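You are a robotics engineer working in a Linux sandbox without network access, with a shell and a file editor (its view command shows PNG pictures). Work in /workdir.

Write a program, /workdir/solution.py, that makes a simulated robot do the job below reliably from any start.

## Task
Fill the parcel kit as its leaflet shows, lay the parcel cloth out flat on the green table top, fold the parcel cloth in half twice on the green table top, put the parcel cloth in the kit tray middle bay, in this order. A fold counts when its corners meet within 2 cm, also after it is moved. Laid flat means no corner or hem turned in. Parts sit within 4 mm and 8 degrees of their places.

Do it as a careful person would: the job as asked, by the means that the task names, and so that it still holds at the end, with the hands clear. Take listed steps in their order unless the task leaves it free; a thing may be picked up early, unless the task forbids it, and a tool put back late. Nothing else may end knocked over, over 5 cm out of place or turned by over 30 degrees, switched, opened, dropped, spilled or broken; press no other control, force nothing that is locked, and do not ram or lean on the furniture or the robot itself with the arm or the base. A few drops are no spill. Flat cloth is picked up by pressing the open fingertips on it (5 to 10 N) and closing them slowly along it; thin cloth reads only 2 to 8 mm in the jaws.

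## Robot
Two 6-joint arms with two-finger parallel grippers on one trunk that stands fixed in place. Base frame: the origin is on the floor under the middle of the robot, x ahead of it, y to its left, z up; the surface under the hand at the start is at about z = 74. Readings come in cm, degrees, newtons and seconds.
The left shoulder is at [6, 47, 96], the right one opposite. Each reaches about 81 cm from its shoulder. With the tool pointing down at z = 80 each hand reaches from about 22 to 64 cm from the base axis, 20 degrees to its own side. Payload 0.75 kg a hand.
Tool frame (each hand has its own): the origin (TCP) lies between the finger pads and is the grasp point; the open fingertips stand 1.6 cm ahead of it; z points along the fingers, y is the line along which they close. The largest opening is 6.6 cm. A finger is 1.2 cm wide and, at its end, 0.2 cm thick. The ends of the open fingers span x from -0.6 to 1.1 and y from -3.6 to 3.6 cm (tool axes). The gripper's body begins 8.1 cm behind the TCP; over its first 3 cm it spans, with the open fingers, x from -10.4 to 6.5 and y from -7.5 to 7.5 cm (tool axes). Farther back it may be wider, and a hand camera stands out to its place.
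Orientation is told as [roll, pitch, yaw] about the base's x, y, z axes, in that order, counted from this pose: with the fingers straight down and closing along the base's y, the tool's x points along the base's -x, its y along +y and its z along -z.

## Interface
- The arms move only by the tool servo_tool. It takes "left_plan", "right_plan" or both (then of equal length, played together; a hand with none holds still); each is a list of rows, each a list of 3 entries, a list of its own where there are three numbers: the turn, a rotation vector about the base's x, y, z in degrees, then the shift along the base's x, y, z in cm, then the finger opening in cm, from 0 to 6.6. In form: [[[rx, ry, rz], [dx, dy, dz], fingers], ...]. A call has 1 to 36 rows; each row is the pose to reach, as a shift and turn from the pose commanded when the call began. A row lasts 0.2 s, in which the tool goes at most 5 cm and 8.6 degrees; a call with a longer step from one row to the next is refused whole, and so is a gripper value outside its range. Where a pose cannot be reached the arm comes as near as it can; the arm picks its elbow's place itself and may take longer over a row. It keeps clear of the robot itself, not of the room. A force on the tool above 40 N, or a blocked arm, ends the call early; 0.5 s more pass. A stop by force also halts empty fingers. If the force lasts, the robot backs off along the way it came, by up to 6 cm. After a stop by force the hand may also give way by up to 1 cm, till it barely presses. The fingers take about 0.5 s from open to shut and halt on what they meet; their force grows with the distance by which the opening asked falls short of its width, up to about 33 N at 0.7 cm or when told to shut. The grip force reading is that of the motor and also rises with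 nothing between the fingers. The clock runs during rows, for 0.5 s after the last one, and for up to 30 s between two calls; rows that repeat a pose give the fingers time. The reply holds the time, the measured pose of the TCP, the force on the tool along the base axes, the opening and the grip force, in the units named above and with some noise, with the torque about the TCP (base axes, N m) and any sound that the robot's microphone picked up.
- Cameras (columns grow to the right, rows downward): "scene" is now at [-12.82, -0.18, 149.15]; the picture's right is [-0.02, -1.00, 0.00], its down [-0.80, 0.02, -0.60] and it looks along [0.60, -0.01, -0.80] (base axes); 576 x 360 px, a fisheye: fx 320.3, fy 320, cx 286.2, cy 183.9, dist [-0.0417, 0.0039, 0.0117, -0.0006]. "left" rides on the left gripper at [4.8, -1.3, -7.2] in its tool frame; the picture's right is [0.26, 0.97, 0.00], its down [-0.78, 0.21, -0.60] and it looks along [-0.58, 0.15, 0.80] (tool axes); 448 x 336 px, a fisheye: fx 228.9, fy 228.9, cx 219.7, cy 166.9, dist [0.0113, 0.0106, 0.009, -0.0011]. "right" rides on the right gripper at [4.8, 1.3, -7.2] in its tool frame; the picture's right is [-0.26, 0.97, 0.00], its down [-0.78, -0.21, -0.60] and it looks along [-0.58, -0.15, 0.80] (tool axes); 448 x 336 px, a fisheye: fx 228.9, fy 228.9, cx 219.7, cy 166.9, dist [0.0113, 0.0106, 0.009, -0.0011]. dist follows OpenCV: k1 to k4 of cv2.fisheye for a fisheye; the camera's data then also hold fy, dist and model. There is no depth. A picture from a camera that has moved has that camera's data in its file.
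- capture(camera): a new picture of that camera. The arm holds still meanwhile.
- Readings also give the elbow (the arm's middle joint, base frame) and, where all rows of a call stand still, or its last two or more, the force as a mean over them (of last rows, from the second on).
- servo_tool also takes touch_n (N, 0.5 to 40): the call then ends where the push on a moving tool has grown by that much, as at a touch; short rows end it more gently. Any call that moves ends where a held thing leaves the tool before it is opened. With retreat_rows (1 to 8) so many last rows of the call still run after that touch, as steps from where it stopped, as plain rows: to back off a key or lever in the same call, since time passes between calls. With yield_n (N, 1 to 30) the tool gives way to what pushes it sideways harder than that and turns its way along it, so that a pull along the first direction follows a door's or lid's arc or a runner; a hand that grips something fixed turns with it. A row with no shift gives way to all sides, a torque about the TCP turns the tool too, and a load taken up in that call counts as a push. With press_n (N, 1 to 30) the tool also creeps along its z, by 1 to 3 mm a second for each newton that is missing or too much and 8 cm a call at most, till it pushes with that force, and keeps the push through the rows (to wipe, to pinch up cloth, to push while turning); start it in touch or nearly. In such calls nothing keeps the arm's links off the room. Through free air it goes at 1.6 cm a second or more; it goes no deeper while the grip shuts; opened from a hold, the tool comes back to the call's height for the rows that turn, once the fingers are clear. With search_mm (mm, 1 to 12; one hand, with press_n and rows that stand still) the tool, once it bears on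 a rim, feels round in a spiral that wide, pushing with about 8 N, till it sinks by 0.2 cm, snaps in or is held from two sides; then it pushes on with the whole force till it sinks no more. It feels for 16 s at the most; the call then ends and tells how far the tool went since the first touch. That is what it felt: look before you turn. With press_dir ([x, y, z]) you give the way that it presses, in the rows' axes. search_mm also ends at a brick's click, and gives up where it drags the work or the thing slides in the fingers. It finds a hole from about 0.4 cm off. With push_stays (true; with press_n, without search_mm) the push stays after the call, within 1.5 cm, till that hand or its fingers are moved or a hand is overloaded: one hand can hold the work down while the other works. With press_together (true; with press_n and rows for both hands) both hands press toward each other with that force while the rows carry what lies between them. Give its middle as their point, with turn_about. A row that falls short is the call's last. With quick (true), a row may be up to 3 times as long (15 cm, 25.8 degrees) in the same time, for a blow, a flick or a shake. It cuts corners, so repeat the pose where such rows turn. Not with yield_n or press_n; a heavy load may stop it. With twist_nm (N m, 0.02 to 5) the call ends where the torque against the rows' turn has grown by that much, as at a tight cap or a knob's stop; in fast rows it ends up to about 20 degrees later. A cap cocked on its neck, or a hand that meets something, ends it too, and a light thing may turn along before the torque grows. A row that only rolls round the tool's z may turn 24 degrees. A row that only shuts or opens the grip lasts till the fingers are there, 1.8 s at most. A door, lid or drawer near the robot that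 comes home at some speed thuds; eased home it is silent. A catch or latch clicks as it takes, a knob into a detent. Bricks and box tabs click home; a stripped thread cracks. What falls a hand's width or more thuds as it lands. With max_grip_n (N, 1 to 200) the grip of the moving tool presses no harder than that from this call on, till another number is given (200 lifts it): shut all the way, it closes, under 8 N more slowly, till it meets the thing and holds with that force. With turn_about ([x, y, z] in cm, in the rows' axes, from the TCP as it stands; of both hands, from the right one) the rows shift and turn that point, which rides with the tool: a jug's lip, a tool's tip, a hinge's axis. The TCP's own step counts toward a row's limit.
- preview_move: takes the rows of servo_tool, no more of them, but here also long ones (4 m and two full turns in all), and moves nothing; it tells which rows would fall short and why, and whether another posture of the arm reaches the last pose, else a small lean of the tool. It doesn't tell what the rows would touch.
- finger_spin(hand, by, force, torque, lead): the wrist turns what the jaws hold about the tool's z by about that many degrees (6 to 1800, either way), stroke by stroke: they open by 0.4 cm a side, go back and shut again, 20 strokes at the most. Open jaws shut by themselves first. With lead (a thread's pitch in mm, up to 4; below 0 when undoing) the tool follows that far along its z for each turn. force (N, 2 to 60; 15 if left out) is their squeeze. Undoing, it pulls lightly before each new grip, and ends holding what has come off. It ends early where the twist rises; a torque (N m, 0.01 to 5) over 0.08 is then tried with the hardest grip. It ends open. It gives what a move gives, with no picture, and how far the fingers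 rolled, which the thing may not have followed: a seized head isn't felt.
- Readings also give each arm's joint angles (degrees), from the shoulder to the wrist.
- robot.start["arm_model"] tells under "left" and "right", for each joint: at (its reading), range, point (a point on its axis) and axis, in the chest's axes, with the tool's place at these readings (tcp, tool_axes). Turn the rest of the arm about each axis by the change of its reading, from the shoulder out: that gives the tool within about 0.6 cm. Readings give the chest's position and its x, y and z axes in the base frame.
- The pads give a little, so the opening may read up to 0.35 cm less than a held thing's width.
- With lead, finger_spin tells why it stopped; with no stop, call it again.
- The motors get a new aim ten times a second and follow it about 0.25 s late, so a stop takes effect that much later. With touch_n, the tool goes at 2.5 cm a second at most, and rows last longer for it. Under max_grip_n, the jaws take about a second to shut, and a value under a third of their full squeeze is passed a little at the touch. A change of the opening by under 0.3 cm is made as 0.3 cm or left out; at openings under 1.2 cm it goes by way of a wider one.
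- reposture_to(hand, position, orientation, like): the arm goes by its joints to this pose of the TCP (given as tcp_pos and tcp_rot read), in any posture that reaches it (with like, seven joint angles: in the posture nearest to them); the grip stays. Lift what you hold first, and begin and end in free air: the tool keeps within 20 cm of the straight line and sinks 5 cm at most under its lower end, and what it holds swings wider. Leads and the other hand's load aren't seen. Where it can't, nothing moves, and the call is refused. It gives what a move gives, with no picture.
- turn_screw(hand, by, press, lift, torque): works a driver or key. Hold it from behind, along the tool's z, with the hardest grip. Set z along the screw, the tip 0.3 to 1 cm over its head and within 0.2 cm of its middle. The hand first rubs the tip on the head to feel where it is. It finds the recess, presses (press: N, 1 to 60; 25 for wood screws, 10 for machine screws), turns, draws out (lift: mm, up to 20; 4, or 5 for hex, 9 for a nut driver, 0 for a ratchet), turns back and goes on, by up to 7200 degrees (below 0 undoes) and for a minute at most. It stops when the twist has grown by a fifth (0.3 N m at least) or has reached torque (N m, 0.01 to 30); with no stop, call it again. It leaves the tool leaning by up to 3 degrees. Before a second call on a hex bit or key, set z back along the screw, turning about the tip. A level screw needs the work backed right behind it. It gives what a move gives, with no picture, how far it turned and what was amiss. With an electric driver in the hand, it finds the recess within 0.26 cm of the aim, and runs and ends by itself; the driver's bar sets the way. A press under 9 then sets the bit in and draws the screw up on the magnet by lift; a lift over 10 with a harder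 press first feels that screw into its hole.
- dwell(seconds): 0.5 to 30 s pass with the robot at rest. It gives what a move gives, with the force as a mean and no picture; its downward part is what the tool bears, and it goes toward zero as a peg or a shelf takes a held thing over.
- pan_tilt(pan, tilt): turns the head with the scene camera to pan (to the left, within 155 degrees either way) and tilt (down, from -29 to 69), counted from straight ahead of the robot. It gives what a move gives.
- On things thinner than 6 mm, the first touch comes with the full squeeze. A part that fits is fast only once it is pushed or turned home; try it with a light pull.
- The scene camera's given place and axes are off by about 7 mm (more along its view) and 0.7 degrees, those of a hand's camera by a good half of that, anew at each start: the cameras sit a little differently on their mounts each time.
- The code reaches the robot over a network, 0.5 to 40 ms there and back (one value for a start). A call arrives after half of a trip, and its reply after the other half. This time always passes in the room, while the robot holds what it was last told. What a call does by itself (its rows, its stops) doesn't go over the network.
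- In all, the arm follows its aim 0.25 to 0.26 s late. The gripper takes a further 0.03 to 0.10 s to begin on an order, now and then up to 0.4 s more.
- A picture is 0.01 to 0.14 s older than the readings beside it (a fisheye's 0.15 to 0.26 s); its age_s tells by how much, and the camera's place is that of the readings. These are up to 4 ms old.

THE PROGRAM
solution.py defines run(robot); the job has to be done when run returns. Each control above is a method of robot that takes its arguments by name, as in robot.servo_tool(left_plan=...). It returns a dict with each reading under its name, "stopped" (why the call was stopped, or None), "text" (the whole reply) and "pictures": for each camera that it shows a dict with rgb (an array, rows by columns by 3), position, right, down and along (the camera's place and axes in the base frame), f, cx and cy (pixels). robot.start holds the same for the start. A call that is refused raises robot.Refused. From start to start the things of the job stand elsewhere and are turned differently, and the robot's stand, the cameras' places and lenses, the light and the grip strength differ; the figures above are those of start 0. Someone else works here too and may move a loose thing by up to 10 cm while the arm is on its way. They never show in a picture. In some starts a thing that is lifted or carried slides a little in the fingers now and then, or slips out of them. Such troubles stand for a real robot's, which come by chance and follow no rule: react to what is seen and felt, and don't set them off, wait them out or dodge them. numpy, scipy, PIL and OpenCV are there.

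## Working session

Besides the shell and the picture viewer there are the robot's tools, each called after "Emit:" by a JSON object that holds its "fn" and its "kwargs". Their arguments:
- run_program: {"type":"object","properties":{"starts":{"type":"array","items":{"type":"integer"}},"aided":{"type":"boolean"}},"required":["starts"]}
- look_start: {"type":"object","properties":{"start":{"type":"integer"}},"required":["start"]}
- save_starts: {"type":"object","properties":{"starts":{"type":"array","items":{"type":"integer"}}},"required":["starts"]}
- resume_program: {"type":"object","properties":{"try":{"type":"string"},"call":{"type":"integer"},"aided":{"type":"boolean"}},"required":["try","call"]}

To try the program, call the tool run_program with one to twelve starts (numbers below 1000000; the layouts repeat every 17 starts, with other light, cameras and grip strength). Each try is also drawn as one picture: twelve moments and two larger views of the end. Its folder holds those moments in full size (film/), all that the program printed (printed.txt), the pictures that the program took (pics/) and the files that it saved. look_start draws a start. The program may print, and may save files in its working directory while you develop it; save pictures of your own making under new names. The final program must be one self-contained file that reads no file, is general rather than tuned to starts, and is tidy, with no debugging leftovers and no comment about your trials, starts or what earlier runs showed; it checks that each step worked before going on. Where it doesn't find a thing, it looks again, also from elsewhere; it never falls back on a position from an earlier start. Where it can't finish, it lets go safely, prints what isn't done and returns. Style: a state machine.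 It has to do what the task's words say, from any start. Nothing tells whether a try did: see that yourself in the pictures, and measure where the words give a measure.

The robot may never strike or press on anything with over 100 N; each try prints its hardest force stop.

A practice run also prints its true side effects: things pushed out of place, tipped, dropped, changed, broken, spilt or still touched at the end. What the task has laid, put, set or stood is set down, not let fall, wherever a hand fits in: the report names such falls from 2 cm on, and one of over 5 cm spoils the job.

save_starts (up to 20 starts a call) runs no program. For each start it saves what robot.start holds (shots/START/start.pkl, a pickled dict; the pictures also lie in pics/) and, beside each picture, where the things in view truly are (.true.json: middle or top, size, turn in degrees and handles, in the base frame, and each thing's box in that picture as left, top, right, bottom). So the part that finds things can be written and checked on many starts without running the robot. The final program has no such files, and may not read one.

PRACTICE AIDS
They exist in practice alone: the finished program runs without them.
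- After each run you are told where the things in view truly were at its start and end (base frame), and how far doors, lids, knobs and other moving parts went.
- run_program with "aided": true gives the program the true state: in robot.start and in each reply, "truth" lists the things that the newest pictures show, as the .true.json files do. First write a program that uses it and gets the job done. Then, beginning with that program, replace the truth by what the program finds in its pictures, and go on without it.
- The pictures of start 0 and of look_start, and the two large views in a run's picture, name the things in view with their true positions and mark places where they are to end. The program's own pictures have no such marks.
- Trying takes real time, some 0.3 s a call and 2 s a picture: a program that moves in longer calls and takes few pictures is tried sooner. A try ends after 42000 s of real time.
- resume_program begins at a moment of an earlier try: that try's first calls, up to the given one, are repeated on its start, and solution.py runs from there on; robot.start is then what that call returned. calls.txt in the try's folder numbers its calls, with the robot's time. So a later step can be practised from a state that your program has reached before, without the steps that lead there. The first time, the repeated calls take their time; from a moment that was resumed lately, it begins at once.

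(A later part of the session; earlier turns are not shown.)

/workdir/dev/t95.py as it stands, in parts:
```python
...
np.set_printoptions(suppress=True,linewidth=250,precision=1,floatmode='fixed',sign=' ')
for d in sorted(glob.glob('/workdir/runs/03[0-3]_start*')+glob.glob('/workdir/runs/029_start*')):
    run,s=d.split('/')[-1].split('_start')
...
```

```bash
cd /workdir/runs; for s in $(seq 233 244); do echo "== $s"; grep -E "TRAY|closed edge|REAL MIN|TIME UP|EXCEPTION|XP REDO|XP failed|wrinkles 0.0[1-9]|wrinkles 0.[1-9]" 035_start$s/log.txt | cut -d' ' -f3- | cut -c1-170; done
```

```text
== 233
wrinkles 0.150
wrinkles 0.149
wrinkles 0.043
TIME UP
REAL MIN 66.15 cpu 92.25
== 234
wrinkles 0.105
wrinkles 0.044
wrinkles 0.062
TIME UP
REAL MIN 80.12 cpu 132.03
== 235
wrinkles 0.129
wrinkles 0.049
wrinkles 0.030
wrinkles 0.020
TRAY far x [10.4  8.6 10.3  8. ] y [6.4 7.7 6.7 7. ] z [0.5 0.5 1.8 1.3] 2.5/2.6 seen top 10.8 lead 10.8 side 7.7
TRAY landed x [10.4  8.6 10.3  8. ] y [6.4 7.7 6.7 7. ] z [0.5 0.5 1.8 1.3] 2.5/2.6 seen top 8.4 lead 10.7 side 7.8
closed edge -10.60
TRAY stretch0 x [12.3 11.1 12.3 10.6] y [5.  6.4 5.2 5.6] z [0.5 0.5 2.2 1.3] 1.8/2.4
TRAY stretch1 x [12.3 11.1 12.3 10.7] y [5.  6.4 5.2 5.7] z [0.5 0.5 2.2 1.3] 1.8/2.4
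TRAY stretch2 x [12.3 11.1 12.3 10.6] y [5.  6.4 5.2 5.8] z [0.5 0.5 2.2 1.4] 1.9/2.4
TRAY stretch3 x [12.3 11.1 12.3 10.5] y [5.  6.4 5.2 5.8] z [0.5 0.5 2.2 1.3] 2.0/2.4
TRAY stretched out x [12.3 11.1 12.3 10.5] y [5.  6.4 5.2 5.8] z [0.5 0.5 2.2 1.3] 2.0/2.4 seen top 10.9 lead 12.4 side 7.0
TRAY stretched x [12.3 11.1 12.3 10.5] y [5.  6.4 5.2 5.8] z [0.5 0.5 2.2 1.3] 2.0/2.4 seen top 10.9 lead 12.5 side 6.9
TRAY push 11.7 x [12.3 11.5 12.3 10.8] y [5.1 6.5 5.3 6. ] z [0.5 0.5 2.4 1.5] 1.7/2.4
TRAY pushed x [12.3 11.5 12.3 10.8] y [5.1 6.5 5.3 6. ] z [0.5 0.5 2.4 1.5] 1.7/2.4 seen top 11.1 lead 12.6 side 7.1
TRAY aside x [12.3 11.6 12.3 10.8] y [6.  8.5 7.3 8. ] z [0.5 0.6 2.7 1.6] 2.6/2.7
TRAY back x [12.1 10.7 12.3 10.1] y [6.3 8.1 7.  7.5] z [0.5 0.5 1.9 0.9] 2.3/2.5 seen top 10.4 lead 12.5 side 8.4
REAL MIN 83.67 cpu 95.83
== 236
wrinkles 0.162
wrinkles 0.035
wrinkles 0.048
wrinkles 0.011
TRAY far x [9.2 8.9 9.6 7.6] y [6.7 7.2 6.7 6.9] z [0.5 0.6 1.2 2. ] 2.0/2.2 seen top 9.5 lead 9.5 side 7.2
TRAY landed x [9.2 8.9 9.6 7.6] y [6.7 7.2 6.7 6.9] z [0.5 0.6 1.2 2. ] 2.0/2.2 seen top 7.5 lead 9.5 side 7.3
closed edge -11.30
TRAY stretch0 x [9.2 8.9 9.6 7.6] y [6.7 7.2 6.7 6.9] z [0.5 0.6 1.2 2. ] 2.0/2.2
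TRAY stretch1 x [9.2 8.9 9.7 7.9] y [6.7 7.2 6.6 6.7] z [0.5 0.6 1.2 1.9] 1.8/1.9
TRAY stretch2 x [9.2 8.8 9.8 8. ] y [6.7 7.2 6.6 6.7] z [0.5 0.6 1.2 1.9] 1.8/1.9
TRAY stretch3 x [9.2 8.8 9.8 8. ] y [6.7 7.2 6.6 6.7] z [0.5 0.6 1.2 2. ] 1.8/2.0
TRAY stretched out x [9.2 8.8 9.8 8. ] y [6.7 7.2 6.6 6.7] z [0.5 0.6 1.2 2. ] 1.8/2.0 seen top 7.7 lead 9.7 side 7.2
TRAY stretched x [9.2 8.8 9.8 8. ] y [6.7 7.2 6.6 6.7] z [0.5 0.6 1.2 2. ] 1.8/2.0 seen top 7.8 lead 9.7 side 7.3
TRAY push 10.9 x [12.  11.8 12.1 10.9] y [6.7 7.2 6.5 6.7] z [0.5 0.7 1.9 2. ] 1.2/1.9
TRAY push 11.7 x [12.2 12.1 12.2 11.4] y [6.7 7.2 6.5 6.8] z [0.5 0.7 2.2 1.8] 0.9/1.7
TRAY pushed x [12.2 12.1 12.2 11.4] y [6.7 7.2 6.5 6.8] z [0.5 0.7 2.2 1.8] 0.9/1.7 seen top 11.4 lead 12.2 side 7.5
TRAY aside x [12.2 12.1 12.2 11.4] y [8.  9.  8.4 8.7] z [0.5 0.7 2.2 1.9] 1.1/1.8
TRAY back x [11.6 11.4 12.2 10.6] y [7.7 8.5 7.9 8.1] z [0.5 0.7 1.4 1.9] 1.6/1.8 seen top 10.6 lead 12.1 side 8.5
REAL MIN 94.00 cpu 106.97
== 237
wrinkles 0.161
wrinkles 0.023
wrinkles 0.031
TRAY far x [11.1 11.4 11.7  9.9] y [6.1 6.5 6.5 6.5] z [0.5 0.6 1.7 2. ] 1.8/2.1 seen top 10.4 lead 12.0 side 6.9
TRAY landed x [11.1 11.4 11.7  9.9] y [6.1 6.5 6.5 6.5] z [0.5 0.6 1.7 2. ] 1.8/2.1 seen top 9.9 lead 11.8 side 6.9
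closed edge -9.60
TRAY stretch0 x [10.8 11.  11.4  9.6] y [6.3 6.7 6.7 6.7] z [0.5 0.6 1.6 2. ] 1.8/2.0
TRAY stretch1 x [10.6 10.9 11.3  9.6] y [6.4 6.8 6.8 6.8] z [0.5 0.6 1.6 1.9] 1.7/1.8
TRAY stretch2 x [10.4 10.7 11.   9.3] y [6.6 7.  7.  6.9] z [0.5 0.6 1.6 2. ] 1.7/2.0
TRAY stretch3 x [10.2 10.5 10.9  9.3] y [6.6 7.1 7.1 7. ] z [0.5 0.7 1.6 1.8] 1.6/1.6
TRAY stretched out x [10.2 10.5 10.9  9.3] y [6.6 7.1 7.1 7. ] z [0.5 0.7 1.6 1.8] 1.6/1.6 seen top 9.2 lead 10.8 side 7.3
TRAY stretched x [10.2 10.5 10.9  9.3] y [6.6 7.1 7.1 7. ] z [0.5 0.7 1.6 1.8] 1.6/1.6 seen top 9.2 lead 10.8 side 7.3
TRAY push 10.9 x [11.6 11.9 12.1 10.8] y [6.6 7.1 6.9 7. ] z [0.5 0.6 1.9 1.8] 1.3/1.6
TRAY push 11.7 x [11.9 12.1 12.1 11.2] y [6.6 7.  6.7 7. ] z [0.5 0.9 2.3 1.8] 0.9/1.8
TRAY pushed x [11.9 12.1 12.1 11.2] y [6.6 7.  6.7 7. ] z [0.5 0.9 2.3 1.8] 0.9/1.8 seen top 11.3 lead 12.3 side 7.4
TRAY aside x [11.9 12.1 12.1 11.1] y [8.5 8.8 8.6 8.9] z [0.5 1.2 2.3 2. ] 1.0/1.8
TRAY back x [11.  11.3 11.6 10.2] y [8.2 8.6 8.5 8.5] z [0.5 0.7 1.6 1.9] 1.4/1.6 seen top 10.1 lead 11.6 side 8.7
REAL MIN 85.69 cpu 94.85
== 238
wrinkles 0.124
wrinkles 0.038
wrinkles 0.039
wrinkles 0.018
wrinkles 0.010
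TRAY far x [9.9 9.3 9.5 7.9] y [5.4 5.9 6.  6.4] z [0.5 0.7 1.7 2.1] 2.3/2.8 seen top 9.7 lead 9.7 side 6.3
TRAY landed x [9.9 9.3 9.5 7.9] y [5.4 5.9 6.  6.4] z [0.5 0.7 1.7 2.1] 2.3/2.8 seen top 7.9 lead 10.0 side 6.4
closed edge -11.10
TRAY stretch0 x [9.9 9.3 9.5 7.9] y [5.4 5.9 6.  6.4] z [0.5 0.7 1.7 2.1] 2.3/2.8
TRAY stretch1 x [9.7 9.2 9.4 7.7] y [5.6 6.  6.2 6.6] z [0.5 0.7 1.7 2.1] 2.3/2.8
TRAY stretch2 x [9.6 9.2 9.3 7.6] y [5.7 6.1 6.3 6.6] z [0.5 0.7 1.7 2.1] 2.2/2.8
TRAY stretch3 x [9.4 8.9 9.1 7.4] y [5.8 6.2 6.4 6.7] z [0.6 0.7 1.6 2.1] 2.2/2.7
TRAY stretched out x [9.4 8.9 9.1 7.4] y [5.8 6.2 6.4 6.7] z [0.6 0.7 1.6 2.1] 2.2/2.7 seen top 7.3 lead 9.8 side 6.6
TRAY stretched x [9.4 8.9 9.1 7.4] y [5.8 6.2 6.4 6.7] z [0.6 0.7 1.6 2.1] 2.2/2.7 seen top 7.3 lead 9.6 side 6.6
TRAY push 10.9 x [12.  12.1 12.1 10.6] y [6.  6.4 6.6 6.8] z [0.5 0.6 1.9 2. ] 1.7/2.3
TRAY push 11.7 x [12.  12.1 12.1 11. ] y [6.  6.4 6.5 6.8] z [0.5 1.  2.1 1.9] 1.4/2.0
TRAY pushed x [12.  12.1 12.1 11. ] y [6.  6.4 6.5 6.8] z [0.5 1.  2.1 1.9] 1.4/2.0 seen top 11.0 lead 12.2 side 6.9
TRAY aside x [12.1 12.  12.  10.8] y [7.7 8.8 9.  9.3] z [0.5 0.9 2.1 1.9] 2.1/2.5
TRAY back x [11.6 11.4 11.6 10. ] y [7.6 8.4 8.6 8.8] z [0.5 0.8 1.7 1.9] 2.0/2.4 seen top 10.1 lead 11.6 side 8.7
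REAL MIN 94.42 cpu 117.05
== 239
wrinkles 0.172
wrinkles 0.025
wrinkles 0.029
wrinkles 0.013
TIME UP
REAL MIN 76.60 cpu 108.34
== 240
wrinkles 0.159
wrinkles 0.042
wrinkles 0.016
TRAY far x [10.2  9.9  9.4  8.7] y [4.  4.5 4.1 4.2] z [0.5 0.5 1.5 1.9] 1.5/2.1 seen top 9.5 lead 9.6 side 5.3
TRAY landed x [10.2  9.9  9.4  8.7] y [4.  4.5 4.1 4.2] z [0.5 0.5 1.5 1.9] 1.5/2.1 seen top 9.0 lead 10.3 side 5.4
closed edge -10.60
TRAY stretch0 x [10.2  9.9  9.4  8.7] y [4.  4.5 4.1 4.2] z [0.5 0.5 1.5 1.9] 1.5/2.1
TRAY stretch1 x [10.2 10.   9.5  8.8] y [4.  4.5 4.1 4.2] z [0.5 0.5 1.5 1.9] 1.4/2.0
TRAY stretch2 x [10.4 10.2  9.6  9. ] y [3.9 4.4 4.1 4.1] z [0.5 0.6 1.5 2. ] 1.4/2.1
TRAY stretch3 x [10.4 10.2  9.7  9.2] y [3.9 4.4 4.1 4. ] z [0.5 0.6 1.4 1.7] 1.2/1.7
TRAY stretched out x [10.4 10.2  9.7  9.2] y [3.9 4.4 4.1 4. ] z [0.5 0.6 1.4 1.7] 1.2/1.7 seen top 9.5 lead 10.7 side 5.5
TRAY stretched x [10.4 10.2  9.7  9.2] y [3.9 4.4 4.1 4. ] z [0.5 0.6 1.4 1.7] 1.2/1.7 seen top 9.4 lead 10.5 side 5.4
TRAY push 10.9 x [11.6 11.3 10.9 10.3] y [3.9 4.3 4.  4. ] z [0.5 0.6 1.4 1.8] 1.3/1.8
TRAY push 11.7 x [11.6 11.6 11.4 10.8] y [3.9 4.4 4.1 4.1] z [0.5 0.8 1.3 1.8] 0.9/1.5
TRAY pushed x [11.6 11.6 11.4 10.8] y [3.9 4.4 4.1 4.1] z [0.5 0.8 1.3 1.8] 0.9/1.5 seen top 11.1 lead 11.7 side 5.7
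TRAY aside x [11.6 11.5 11.1 10.4] y [6.4 7.1 6.8 6.8] z [0.5 0.6 1.5 1.9] 1.3/1.9
TRAY back x [11.  10.8 10.5  9.7] y [6.  6.6 6.3 6.2] z [0.5 0.6 1.3 1.8] 1.3/1.8 seen top 9.8 lead 11.0 side 7.2
REAL MIN 88.72 cpu 99.66
== 241
wrinkles 0.116
wrinkles 0.045
wrinkles 0.019
TIME UP
REAL MIN 80.92 cpu 116.99
== 242
wrinkles 0.147
wrinkles 0.078
wrinkles 0.038
TRAY far x [8.9 8.8 9.  8. ] y [8.7 8.9 9.  8.9] z [0.5 0.9 1.3 1.8] 1.0/1.6 seen top 8.9 lead 9.4 side 8.4
TRAY landed x [8.9 8.8 9.  8. ] y [8.7 8.9 9.  8.9] z [0.5 0.9 1.3 1.8] 1.0/1.6 seen top 8.0 lead 9.3 side 8.9
closed edge -11.20
TRAY stretch0 x [8.9 8.7 8.9 8. ] y [8.8 9.  9.1 9. ] z [0.5 0.9 1.3 1.8] 0.9/1.6
TRAY stretch1 x [8.4 8.3 8.5 7.6] y [9.  9.2 9.2 9.2] z [0.5 0.9 1.1 1.8] 0.9/1.5
TRAY stretch2 x [8.  7.9 8.1 7.2] y [9.1 9.2 9.2 9.2] z [0.5 0.9 1.1 1.7] 0.9/1.4
TRAY stretch3 x [8.2 8.1 8.4 7.2] y [9.1 9.2 9.2 9.2] z [0.5 0.8 1.  1.7] 1.2/1.6
TRAY stretched out x [8.2 8.1 8.4 7.2] y [9.1 9.2 9.2 9.2] z [0.5 0.8 1.  1.7] 1.2/1.6 seen top 6.8 lead 8.7 side 9.2
TRAY stretched x [8.2 8.1 8.4 7.2] y [9.1 9.2 9.2 9.2] z [0.5 0.8 1.  1.7] 1.2/1.6 seen top 6.8 lead 8.7 side 9.2
TRAY push 10.9 x [12.  11.9 11.9 11. ] y [9.  9.2 9.2 9.2] z [0.5 0.9 1.8 1.8] 1.0/1.7
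TRAY push 11.7 x [12.2 12.1 12.3 11.5] y [8.9 9.1 9.2 9.1] z [0.5 1.1 1.4 1.8] 0.8/1.5
TRAY pushed x [12.2 12.1 12.3 11.5] y [8.9 9.1 9.2 9.1] z [0.5 1.1 1.4 1.8] 0.8/1.5 seen top 11.4 lead 12.4 side 9.2
TRAY aside x [12.2 12.1 12.3 11.5] y [9.  9.2 9.2 9.2] z [0.5 1.  1.2 1.8] 0.8/1.5
TRAY back x [11.2 11.1 11.3 10.4] y [8.8 8.9 9.  8.9] z [0.5 0.8 1.2 1.8] 0.9/1.5 seen top 10.3 lead 11.7 side 9.0
REAL MIN 90.69 cpu 132.48
== 243
wrinkles 0.157
wrinkles 0.063
wrinkles 0.027
TRAY far x [8.  7.2 8.7 5.5] y [8.7 9.4 8.9 9.4] z [0.5 0.7 2.  1.6] 3.2/3.3 seen top 9.3 lead 9.4 side 8.5
TRAY landed x [8.  7.2 8.7 5.5] y [8.7 9.4 8.9 9.4] z [0.5 0.7 2.  1.6] 3.2/3.3 seen top 5.9 lead 9.0 side 9.1
closed edge -11.20
TRAY stretch0 x [8.  7.2 8.7 5.5] y [8.7 9.4 8.9 9.4] z [0.5 0.7 2.  1.6] 3.2/3.3
TRAY stretch1 x [8.  7.2 8.6 5.4] y [8.7 9.4 8.9 9.4] z [0.5 0.6 2.  1.6] 3.2/3.3
TRAY stretch2 x [7.6 6.8 8.1 5. ] y [8.8 9.4 9.1 9.4] z [0.5 0.5 2.1 1.5] 3.1/3.2
TRAY stretch3 x [7.5 6.7 8.  4.8] y [8.9 9.4 9.1 9.4] z [0.5 0.5 2.1 1.5] 3.2/3.3
TRAY stretched out x [7.5 6.7 8.  4.8] y [8.9 9.4 9.1 9.4] z [0.5 0.5 2.1 1.5] 3.2/3.3 seen top 4.9 lead 8.4 side 9.2
TRAY stretched x [7.5 6.7 8.  4.8] y [8.9 9.4 9.1 9.4] z [0.5 0.5 2.1 1.5] 3.2/3.3 seen top 5.0 lead 8.4 side 9.2
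TRAY push 10.9 x [11.9 11.6 12.2 10.2] y [8.9 9.4 8.6 9.3] z [0.5 1.2 3.5 1.3] 2.1/3.1
TRAY push 11.7 x [12.1 11.9 12.3 10.7] y [8.9 9.4 8.3 9.4] z [0.5 1.2 3.8 1.3] 1.9/3.4
TRAY pushed x [12.1 11.9 12.3 10.7] y [8.9 9.4 8.3 9.4] z [0.5 1.2 3.8 1.3] 1.9/3.4 seen top 10.6 lead 12.7 side 9.2
TRAY aside x [12.1 11.9 12.1 10.8] y [9.  9.4 8.3 9.4] z [0.5 1.2 4.  1.3] 1.7/3.6
TRAY back x [12.1 11.4 12.1 10. ] y [9.  9.4 8.6 9.4] z [0.5 0.8 3.2 1.1] 2.2/3.1 seen top 9.4 lead 12.5 side 9.2
REAL MIN 90.13 cpu 105.53
== 244
wrinkles 0.163
wrinkles 0.033
wrinkles 0.048
TRAY far x [8.9 7.4 7.9 6.8] y [7.6 8.8 8.9 9.2] z [0.6 0.8 2.8 2.8] 2.7/3.5 seen top 7.7 lead 9.2 side 8.4
TRAY landed x [8.9 7.4 7.9 6.8] y [7.6 8.8 8.9 9.2] z [0.6 0.8 2.8 2.8] 2.7/3.5 seen top 7.1 lead 9.2 side 9.2
closed edge -11.60
TRAY stretch0 x [8.4 6.8 7.6 6.6] y [7.8 9.  9.  9.2] z [0.6 0.6 2.6 2.7] 2.3/3.1
TRAY stretch1 x [8.  6.3 7.1 6.1] y [8.  9.1 9.  9.2] z [0.6 0.6 2.5 2.8] 2.2/3.1
TRAY stretch2 x [7.7 6.  6.9 5.6] y [8.1 9.2 9.1 9.2] z [0.6 0.6 2.5 2.9] 2.4/3.3
TRAY stretch3 x [7.3 5.6 6.4 5.2] y [8.1 9.2 9.  9.2] z [0.6 0.7 2.4 2.6] 2.4/3.1
TRAY stretched out x [7.3 5.6 6.4 5.2] y [8.1 9.2 9.  9.2] z [0.6 0.7 2.4 2.6] 2.4/3.1 seen top 5.8 lead 8.1 side 8.5
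TRAY stretched x [7.3 5.6 6.4 5.2] y [8.1 9.2 9.  9.2] z [0.6 0.7 2.4 2.6] 2.4/3.1 seen top 5.7 lead 7.9 side 8.9
TRAY push 10.9 x [12.  10.4 10.8 10.1] y [7.9 9.2 9.1 9.2] z [0.6 0.5 2.7 2.9] 2.2/3.2
TRAY push 11.7 x [12.  10.9 11.2 10.7] y [7.9 9.2 9.1 9.2] z [0.5 0.5 2.7 3. ] 1.8/3.1
TRAY pushed x [12.  10.9 11.2 10.7] y [7.9 9.2 9.1 9.2] z [0.5 0.5 2.7 3. ] 1.8/3.1 seen top 11.1 lead 12.1 side 9.2
TRAY aside x [12.  10.9 11.3 10.7] y [8.  9.2 9.2 9.2] z [0.5 0.5 2.4 2.7] 1.7/2.8
TRAY back x [11.   9.8 10.7  9.6] y [7.8 8.8 9.  9.2] z [0.5 0.6 2.2 1.9] 2.1/2.5 seen top 9.9 lead 11.3 side 9.0
REAL MIN 88.43 cpu 108.03
```

```bash
cd /workdir/dev; sed -e "s#glob.glob('/workdir/runs/03\[0-3\]_start\*')+glob.glob('/workdir/runs/029_start\*')#glob.glob('/workdir/runs/035_start*')#" t95.py > t116.py; python3 t116.py; cd ../runs; for s in $(seq 233 244); do echo "$s: $(grep -E ' did ' 035_start$s/log.txt | awk '{n=$4; if($5!="min") n=n" "$5; if(n!="inspect" && n!="take" && n!="seat") printf "%s %.0f, ", n, $NF}')"; done
```

```text
035 235 0 ((right 5.00 0.29)) tray miss 0.23033064340333254 [ 38.3 -43.0]
    s-before  x [ 37.3  37.3  38.9  37.3] y [ 7.1  8.1  7.5  7.6] z [ 0.1  0.2  1.5  0.9] 1.7/2.2
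    s-taken   x [ 37.9  37.8  39.5  37.7] y [ 6.9  7.9  7.2  7.5] z [ 0.1  0.2  1.5  0.9] 1.8/2.3
    s-landed  x [ 10.6   8.8  10.4   8.2] y [ 6.6  8.0  6.9  7.3] z [ 0.5  0.5  1.8  1.3] 2.5/2.6
    s-opened  x [ 10.7   8.9  10.6   8.3] y [ 6.6  8.0  6.9  7.3] z [ 0.5  0.5  1.8  1.3] 2.5/2.6
035 236 0 ((right 5.00 0.34)) tray miss 0.3746232550004688 [ 33.1 -48.2]
    s-before  x [ 37.4  37.5  38.1  36.5] y [ 7.8  8.4  7.9  8.0] z [ 0.1  0.3  0.9  1.5] 1.6/1.7
    s-taken   x [ 37.2  37.3  37.9  36.0] y [ 8.0  8.6  8.1  8.4] z [ 0.1  0.3  0.9  1.5] 1.9/2.0
    s-landed  x [ 9.6  9.3  9.9  7.9] y [ 7.0  7.5  7.0  7.2] z [ 0.5  0.6  1.2  2.0] 2.0/2.3
    s-opened  x [  9.6   9.3  10.0   8.0] y [ 7.0  7.5  7.0  7.2] z [ 0.5  0.6  1.2  2.0] 2.0/2.2
035 237 0 ((right 5.00 0.91)) tray miss 0.45740575796896443 [ 38.5 -42.9]
    s-before  x [ 37.8  37.9  38.5  37.8] y [ 8.1  8.7  8.7  8.0] z [ 0.1  0.2  1.3  1.4] 1.0/1.5
    s-taken   x [ 38.6  38.8  39.3  38.5] y [ 8.3  9.0  8.9  8.2] z [ 0.1  0.2  1.3  1.4] 1.1/1.6
    s-landed  x [ 11.6  11.9  12.2  10.4] y [ 6.4  6.8  6.8  6.8] z [ 0.5  0.6  1.7  2.0] 1.8/2.1
    s-opened  x [ 11.6  11.9  12.2  10.4] y [ 6.4  6.8  6.8  6.8] z [ 0.5  0.6  1.7  2.0] 1.8/2.1
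035 238 0 ((right 5.00 0.32)) tray miss 0.33831890499949274 [ 33.8 -32.9]
    s-before  x [ 37.5  37.4  38.0  36.6] y [ 8.0  8.4  8.7  8.6] z [ 0.1  0.2  1.1  1.6] 1.4/1.9
    s-taken   x [ 37.3  37.1  37.6  36.0] y [ 8.1  8.5  8.8  8.7] z [ 0.1  0.2  1.1  1.7] 1.6/2.1
    s-landed  x [ 10.3   9.7   9.9   8.1] y [ 5.4  5.9  6.0  6.3] z [ 0.6  0.7  1.7  2.1] 2.3/2.8
    s-opened  x [ 10.3   9.7   9.9   8.2] y [ 5.4  6.0  6.1  6.4] z [ 0.5  0.7  1.7  2.1] 2.3/2.8
035 240 0 ((right 5.00 0.38)) tray miss 0.9853505598693997 [ 33.7 -37.7]
    s-before  x [ 38.3  38.5  38.9  37.9] y [ 8.0  8.5  8.5  8.1] z [ 0.1  0.3  1.0  1.5] 1.1/1.5
    s-taken   x [ 38.1  38.1  38.3  37.5] y [ 7.7  8.2  8.2  7.8] z [ 0.1  0.3  1.0  1.5] 0.9/1.5
    s-landed  x [ 11.3  10.9  10.5   9.8] y [ 4.3  4.8  4.4  4.4] z [ 0.5  0.5  1.5  1.9] 1.5/2.1
    s-opened  x [ 11.3  10.9  10.5   9.8] y [ 4.3  4.8  4.4  4.4] z [ 0.5  0.5  1.5  1.9] 1.5/2.1
035 242 0 ((right 5.00 0.30)) tray miss 0.19282596335700083 [ 38.8 -53.3]
    s-before  x [ 38.1  38.0  38.5  37.7] y [ 8.3  8.8  8.8  8.5] z [ 0.1  0.5  1.0  1.6] 0.9/1.6
    s-taken   x [ 37.5  37.4  37.8  36.9] y [ 9.2  9.7  9.7  9.5] z [ 0.1  0.6  1.0  1.6] 0.9/1.6
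    s-landed  x [ 9.1  8.9  9.0  8.1] y [ 9.0  9.2  9.3  9.2] z [ 0.5  0.9  1.3  1.9] 1.0/1.7
    s-opened  x [ 9.1  9.0  9.2  8.2] y [ 9.0  9.2  9.3  9.2] z [ 0.5  0.9  1.3  1.8] 1.0/1.6
035 243 0 ((right 5.00 0.25)) tray miss 0.4186146064732363 [ 33.6 -47.9]
    s-before  x [ 35.9  37.4  39.1  37.0] y [ 5.3  8.2  7.1  6.6] z [ 0.1  0.9  1.4  2.1] 3.7/3.9
    s-taken   x [ 36.3  37.7  39.2  36.4] y [ 5.4  8.4  7.3  7.6] z [ 0.1  1.1  1.8  1.9] 3.5/3.9
    s-landed  x [ 8.6  7.7  9.2  6.2] y [ 8.7  9.4  8.8  9.4] z [ 0.5  0.7  2.1  1.5] 3.0/3.1
    s-opened  x [ 8.5  7.6  9.2  5.9] y [ 8.7  9.4  8.8  9.4] z [ 0.5  0.7  2.0  1.6] 3.3/3.4
035 244 0 ((right 5.00 0.31)) tray miss 0.6231345624065789 [ 38.2 -42.9]
    s-before  x [ 38.0  37.7  39.0  37.8] y [ 7.2  8.2  8.4  8.5] z [ 0.1  0.2  1.5  1.2] 1.6/2.1
    s-taken   x [ 37.8  37.5  38.8  37.6] y [ 7.7  8.8  8.9  9.2] z [ 0.1  0.2  1.5  1.2] 1.6/2.1
    s-landed  x [ 9.5  8.0  8.5  7.4] y [ 7.7  9.0  9.0  9.4] z [ 0.6  0.8  2.8  2.8] 2.7/3.5
    s-opened  x [ 9.5  8.0  8.5  7.4] y [ 7.7  9.0  9.0  9.4] z [ 0.6  0.8  2.8  2.8] 2.7/3.5
233: wake 0, calibrate 4, survey 5, pass on 8, pass on 14, set down 19, set down 32, set down 36, regain 43, spread 55, pull 58, regain 59, pull 61, pull 63, wipe 66, 
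234: wake 0, calibrate 4, survey 5, pass on 8, pass on 13, set down 27, set down 30, draw out 39, pull 43, pull 46, pull 49, regain 50, pull 52, wipe 57, wipe 63, pull 65, pull 67, slant 68, fold 73, fold over 80, 
235: wake 0, calibrate 4, survey 5, pass on 9, pass on 13, set down 28, set down 32, draw out 40, pull 43, pull 46, slant 48, fold 52, fold over 60, stow 60, slide 65, stow 71, square 83, check 84, finish 84, 
236: wake 0, calibrate 4, survey 5, pass on 8, pass on 12, set down 17, set down 27, set down 32, draw out 42, pull 45, pull 47, pull 49, pull 51, wipe 55, wipe 57, pull 59, fold 64, fold over 72, stow 73, slide 76, stow 82, square 94, check 94, finish 94, 
237: wake 0, calibrate 4, survey 5, pass on 8, pass on 12, set down 17, set down 28, set down 33, draw out 43, pull 46, pull 48, slant 50, fold 54, fold over 63, stow 64, slide 67, stow 72, square 85, check 86, finish 86, 
238: wake 0, calibrate 4, survey 5, pass on 8, pass on 13, set down 18, set down 26, set down 31, set down 36, set down 40, draw out 47, pull 49, pull 51, pull 53, pull 55, pull 57, pull 59, slant 61, fold 66, fold over 74, stow 75, slide 77, stow 83, square 94, check 94, finish 94, 
239: wake 0, calibrate 4, survey 5, pass on 8, pass on 13, set down 21, set down 26, set down 30, set down 33, draw out 41, pull 44, pull 47, pull 49, pull 51, wipe 52, turn over 58, wipe 68, wipe 72, wipe 75, slant 76, 
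240: wake 0, calibrate 4, survey 4, pass on 8, pass on 15, set down 19, set down 29, set down 34, recover 35, set down 39, draw out 49, pull 50, pull 52, slant 54, fold 60, fold over 67, stow 67, slide 71, stow 76, square 88, check 89, finish 89, 
241: wake 0, calibrate 4, survey 5, pass on 8, pass on 14, set down 18, set down 30, set down 36, set down 37, draw out 46, pull 48, pull 50, pull 51, pull 53, pull 55, wipe 59, wipe 60, pull 62, slant 63, fold 68, fold over 76, stow 77, slide 81, 
242: wake 0, calibrate 4, survey 5, pass on 8, pass on 13, set down 27, set down 31, draw out 36, spread 36, fetch 46, pull 49, pull 51, pull 53, fold 58, fold over 67, stow 67, slide 72, stow 77, square 90, check 91, finish 91, 
243: wake 0, calibrate 4, survey 5, pass on 8, pass on 13, set down 18, set down 31, set down 35, draw out 47, pull 49, pull 51, slant 53, fold 58, fold over 66, stow 67, slide 71, stow 77, square 90, check 90, finish 90, 
244: wake 0, calibrate 4, survey 5, pass on 8, pass on 13, set down 18, set down 30, set down 34, draw out 44, pull 46, pull 49, pull 50, pull 51, slant 53, fold 57, fold over 65, stow 66, slide 69, stow 74, square 88, check 88, finish 88, 
```

```bash
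cd /workdir/dev; ls src; grep -n "SECONDS\|PATIENCE" src/*.py; wc -l src/*.py ../final_034.py ../solution.py
```

```text
  3447 ../final_034.py
  3728 ../solution.py
  7175 totalls: cannot access 'src': No such file or directory
grep: src/*.py: No such file or directory
wc: 'src/*.py': No such file or directory
```

```bash
cd /workdir/dev; cat ed.py; cat build.py; cat src/z_job.py
```

```text
def sub(path, old, new):
    s = open(path).read()
    assert s.count(old) == 1, (path, old, s.count(old))
    open(path, 'w').write(s.replace(old, new))
A, B, C, D, E, O, K, G, H, J = ('/workdir/src/' + n + '.py' for n in 'a_base b_vision c_calib d_rig e_find e_outline f_kit g_cloth h_cloth z_job'.split())
import glob,sys,re
# usage: build.py [final | driver.py]
src=''.join(open(f).read() for f in sorted(glob.glob('/workdir/src/*.py')))
open('/workdir/dev/lib.py','w').write(src)
a=sys.argv[1] if len(sys.argv)>1 else None
if a=='final': src=''.join(l for l in src.splitlines(True) if not l.rstrip().endswith('# DBG'))
elif a and a!='dev': src+='\n\n'+open(a).read()
if a: open('/workdir/solution.py','w').write(src)cat: src/z_job.py: No such file or directory
```

```bash
cd /workdir; ls src; grep -n "SECONDS\|PATIENCE" src/*.py; wc -l src/*.py; cat src/z_job.py
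```

```text
a_base.py
b_vision.py
c_calib.py
d_rig.py
e_find.py
e_outline.py
f_kit.py
g_cloth.py
h_cloth.py
z_job.py
src/z_job.py:9:    PATIENCE = {"kit": 20, "cloth": 46}
src/z_job.py:10:    SECONDS = 9700
src/z_job.py:171:        best, idle, end = self.progress, 0, time.time() + self.SECONDS
src/z_job.py:181:            tired = idle >= self.PATIENCE["kit" if self.kit.slot else "cloth"] or time.time() > end
   329 src/a_base.py
   571 src/b_vision.py
    58 src/c_calib.py
   316 src/d_rig.py
   288 src/e_find.py
   216 src/e_outline.py
   576 src/f_kit.py
   374 src/g_cloth.py
   714 src/h_cloth.py
   188 src/z_job.py
  3630 total
# ---------------------------------------------------------------- the job

class Job:
    """The state machine. Each state gives the name of the next one.

    It gives up after so many states without progress, or after so many seconds of real time.
    """

    PATIENCE = {"kit": 20, "cloth": 46}
    SECONDS = 9700

    def __init__(self, robot):
        self.rig = Rig(robot)
        self.finder = Finder(self.rig)
        self.kit = Kit(self.rig, self.finder)
        self.cloth = Cloth(self.rig, self.finder)
        self.calibrated = False
        self.views = []

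    @property
    def carrier(self):
        return next((arm for arm in self.rig.arms[::-1] if arm.load), None)

    @property
    def progress(self):
        return sum(slot.thing is not None for slot in self.kit.slots) + self.cloth.stage

    def wake(self):
        rig = self.rig
        rig.call("pan_tilt", pan=-3, tilt=52)
        rig.must({arm: arm.line(arm.tcp, pose(pos(arm.tcp) * (0, 1, 0) + (28, 0, 106), DOWN)) for arm in rig.arms})
        rig.park(*rig.arms)
        return "calibrate"

    def calibrate(self):
        self.finder.overview()
        snap('scene', self.finder.scene)  # DBG
        self.views = self.finder.calibrate()
        self.calibrated = True
        return "survey"

    def survey(self):
        self.finder.look_around(self.views)
        for t in self.finder.parts: log(t.shape.name, t.T, dbg.truth(t) if t.T is not None else '')  # DBG
        self.views = []
        return "take"

    def take(self):
        return self.kit.take() if self.kit.slot else "inspect"

    def pass_on(self):
        self.kit.pass_block()
        return "seat"

    def set_down(self):
        self.kit.set_down(self.carrier)
        return "take"

    def seat(self):
        self.kit.seat()
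        return "take"

    def inspect(self):
        return self.cloth.inspect()

    def draw_out(self):
        return self.cloth.draw_out()

    def spread(self):
        return self.cloth.spread()

    def pull(self):
        return self.cloth.pull()

    def slant(self):
        return self.cloth.slant()

    def turn_over(self):
        return self.cloth.spread(-1)

    def wipe(self):
        return self.cloth.wipe()

    def fetch(self):
        return self.cloth.fetch()

    def unfold(self):
        return self.cloth.unfold()

    def fold(self):
        return self.cloth.fold()

    def fold_over(self):
        return self.cloth.fold_over()

    def slide(self):
        return self.cloth.slide()

    def stow(self):
        return self.cloth.stow()

    def square(self):
        return self.cloth.square()

    def check(self):
        return self.cloth.check()

    def regain(self):
        """Lays down whatever of the cloth the hands still hold."""
        self.cloth.put_down()
        return "inspect"

    def recover(self):
        """Frees the hands, looks at everything anew, and goes back to the step that is due."""
        rig, finder, kit = self.rig, self.finder, self.kit
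        for arm in rig.arms[::-1]:
            if arm.load and not holds(arm, arm.load.shape):
                if rig.other(arm).load is None:
                    arm.load.T = arm.tcp @ arm.held
                    finder.lose(arm.load)
                arm.load = None
        if rig.left.load and rig.right.load:
            kit.let_go(rig.left, OPEN, 8)
        for arm in rig.arms:
            if not arm.load and arm.grip < 1:
                rig.fingers({arm: OPEN})
            rig.rise(arm)
        if not self.calibrated:
            rig.park(*rig.arms)
            return "calibrate"
        if not self.carrier:
            kit.check_slot()
        rig.park(*rig.arms)
        tray = finder.tray.T
        finder.refresh(finder.overview())
        snap('recover', finder.scene)  # DBG
        if not self.carrier:
            finder.look_around([finder.scene], (False, True))
            return "take"
        arm, thing = self.carrier, self.carrier.load
        moved = norm(pos(finder.tray.T) - pos(tray)) > 1
        crowded = kit.staging(arm, thing, arm.held, kit.free_spots(thing))[1] is None
        if thing.standing and thing.shape is kit.slot.shape and (moved or crowded):
            return "seat" if arm is rig.right else "pass on" if isinstance(thing.shape, Block) else "set down"
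        return "set down"

    def give_up(self):
        """Puts down what the hands hold, and tells what is left to do."""
        left = [f"the {slot.shape.name} is not in its place" for slot in self.kit.slots if not slot.thing]
        print("Not done:", "; ".join(left + list(Cloth.DUTIES[self.cloth.stage:])))
        for arm in self.rig.arms[::-1]:
            if arm.load:
                self.kit.abandon(arm)
        if not self.kit.slot:
            self.cloth.put_down()
        return "finish"

    def finish(self):
        for arm in self.rig.arms:
            self.rig.rise(arm)
        self.rig.park(*self.rig.arms)
        return "done"

    STATES = {"wake": wake, "calibrate": calibrate, "survey": survey, "take": take, "pass on": pass_on,
              "set down": set_down, "seat": seat, "recover": recover, "inspect": inspect, "draw out": draw_out,
              "pull": pull, "turn over": turn_over, "wipe": wipe, "spread": spread, "fetch": fetch,
              "slant": slant, "fold": fold, "fold over": fold_over, "unfold": unfold, "slide": slide, "stow": stow,
              "square": square, "check": check, "regain": regain, "give up": give_up, "finish": finish}

    def run(self, state="wake"):
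        best, idle, end = self.progress, 0, time.time() + self.SECONDS
        while state != "done":
            dbg.mark(self, state, globals())  # DBG
            try:
                state = self.STATES[state](self)
            except Retry as problem:
                print(f"{state}: {problem}")
                log('RETRY', problem)  # DBG
                state = {"give up": "finish", "finish": "done"}.get(state, "recover" if self.kit.slot else "regain")
            best, idle = max(best, self.progress), 0 if self.progress > best else idle + 1
            tired = idle >= self.PATIENCE["kit" if self.kit.slot else "cloth"] or time.time() > end
            if tired and state not in ("square", "check", "give up", "finish", "done"):
                state = "give up"


def run(robot):
    if (again := dbg.resumed(robot, globals())): return again[0].run(again[1])  # DBG
    Job(robot).run()
```

```bash
cd /workdir; grep -n "    def \|^class \|^def " src/h_cloth.py src/g_cloth.py
```

```text
src/h_cloth.py:3:class Cloth:
src/h_cloth.py:14:    def __init__(self, rig, finder):
src/h_cloth.py:20:    def begin(self):
src/h_cloth.py:28:    def board(self):
src/h_cloth.py:33:    def wall(self):
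src/h_cloth.py:38:    def place(self):
src/h_cloth.py:45:    def margins(self):
src/h_cloth.py:53:    def picture(self, arm=None):
src/h_cloth.py:61:    def seen(self, *views):
src/h_cloth.py:64:    def expect(self, middle, one, other):
src/h_cloth.py:70:    def look(self):
src/h_cloth.py:100:    def approach(self, grabs, poses):
src/h_cloth.py:117:    def locate(self, ear, reach, views):
src/h_cloth.py:135:    def inspect(self):
src/h_cloth.py:153:    def remedy(self):
src/h_cloth.py:178:    def draw_out(self):
src/h_cloth.py:198:    def taut(self, diagonal, indices, scores, middle, axes, inset):
src/h_cloth.py:213:    def tauten(self, diagonal):
src/h_cloth.py:238:    def pull(self):
src/h_cloth.py:245:    def slant(self):
src/h_cloth.py:251:    def flaps(self):
src/h_cloth.py:268:    def wipe(self):
src/h_cloth.py:288:    def pairs(self):
src/h_cloth.py:307:    def corner_grab(corner):
src/h_cloth.py:311:    def lift_plan(self, corners, face):
src/h_cloth.py:331:    def choose(self, face):
src/h_cloth.py:352:    def hang(self, tips):
src/h_cloth.py:360:    def spread(self, face=1):
src/h_cloth.py:376:    def lay_out(self, span, sense, nearer):
src/h_cloth.py:409:    def fetch(self):
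src/h_cloth.py:422:    def unfold(self):
src/h_cloth.py:435:    def haul(self, options):
src/h_cloth.py:452:    def put_down(self):
src/h_cloth.py:481:    def crease_grabs(self, ends, way, lift):
src/h_cloth.py:494:    def fold(self):
src/h_cloth.py:528:    def fold_over(self):
src/h_cloth.py:560:        def onto_tail(stops):
src/h_cloth.py:583:    def packet(self):
src/h_cloth.py:591:    def bay(self):
src/h_cloth.py:596:    def lane(self, quad, goal, swivel):
src/h_cloth.py:606:        def misfit(inner):
src/h_cloth.py:617:    def slide(self):
src/h_cloth.py:637:    def stow(self):
src/h_cloth.py:667:    def hems(self, spot=(11.5, 6), distance=17):
src/h_cloth.py:681:    def nudge(self, start, move):
src/h_cloth.py:692:    def square(self):
src/h_cloth.py:699:    def check(self):
src/g_cloth.py:8:def trailing(end, away, length, drag, slack=0.0):
src/g_cloth.py:20:def grazing(tips, length, run):
src/g_cloth.py:27:def upright_yaw(T):
src/g_cloth.py:31:def contact(T):
src/g_cloth.py:36:class Grab:
src/g_cloth.py:43:    def __init__(self, point, closing, opening, slack=0):
src/g_cloth.py:48:    def attitudes(self, yaw):
src/g_cloth.py:53:    def shutting(self, T, share):
src/g_cloth.py:57:    def opening_out(self, T, share):
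src/g_cloth.py:61:    def vary(self, width):
src/g_cloth.py:67:    def skid(cls, points, closings, opening, slack=0):
src/g_cloth.py:74:class Touch(Grab):
src/g_cloth.py:77:    def attitudes(self, yaw):
src/g_cloth.py:81:class Ear:
src/g_cloth.py:84:    def __init__(self, tip, along, across):
src/g_cloth.py:88:class Shove(Grab):
src/g_cloth.py:95:    def __init__(self, ear, margins, opening, thickness, widths=(0.12, OPEN)):
src/g_cloth.py:101:    def heel(self, slope):
src/g_cloth.py:104:    def attitudes(self, yaw):
src/g_cloth.py:108:    def fingertip(self, T, opening):
src/g_cloth.py:112:    def rocked(self, T, opening, slope, place):
src/g_cloth.py:116:    def shutting(self, T, share):
src/g_cloth.py:122:    def vary(self, width):
src/g_cloth.py:129:class Hands:
src/g_cloth.py:132:    def __init__(self, rig, cloth):
src/g_cloth.py:136:    def holding(self):
src/g_cloth.py:141:    def stances(self, arm, stop, yaw):
src/g_cloth.py:150:    def footings(self, arm, grab, yaw):
src/g_cloth.py:162:    def pinches(self, arm, grab):
src/g_cloth.py:166:    def ease(self, arm, grab):
src/g_cloth.py:169:    def courses(self, arm, grab):
src/g_cloth.py:180:    def together(self, choices, before):
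src/g_cloth.py:195:    def plan(self, grabs):
src/g_cloth.py:197:        def least(courses):
src/g_cloth.py:213:    def onward(self, stops):
src/g_cloth.py:225:    def staging(self, arm, T, away):
src/g_cloth.py:233:    def hover(self, grabs, poses):
src/g_cloth.py:247:    def press(self, poses, force):
src/g_cloth.py:249:        def push(poses):
src/g_cloth.py:262:    def stroke(self, poses, ways, openings, force):
src/g_cloth.py:271:    def level(self, shoves, poses):
src/g_cloth.py:285:    def drag(self, plan, force):
src/g_cloth.py:294:    def lift(self, arms, height):
src/g_cloth.py:299:    def take(self, grabs, poses):
src/g_cloth.py:321:    def carry(self, plan, step=2.0, free=False):
src/g_cloth.py:328:    def stretch(self, poses):
src/g_cloth.py:341:    def undo(self, grabs, poses):
src/g_cloth.py:346:    def lay(self, grabs, plan):
src/g_cloth.py:353:    def loosen(self, arms, opening, move, way_out):
src/g_cloth.py:360:    def wipe(self, arm, shoves):
src/g_cloth.py:371:    def release(self, arms):
```

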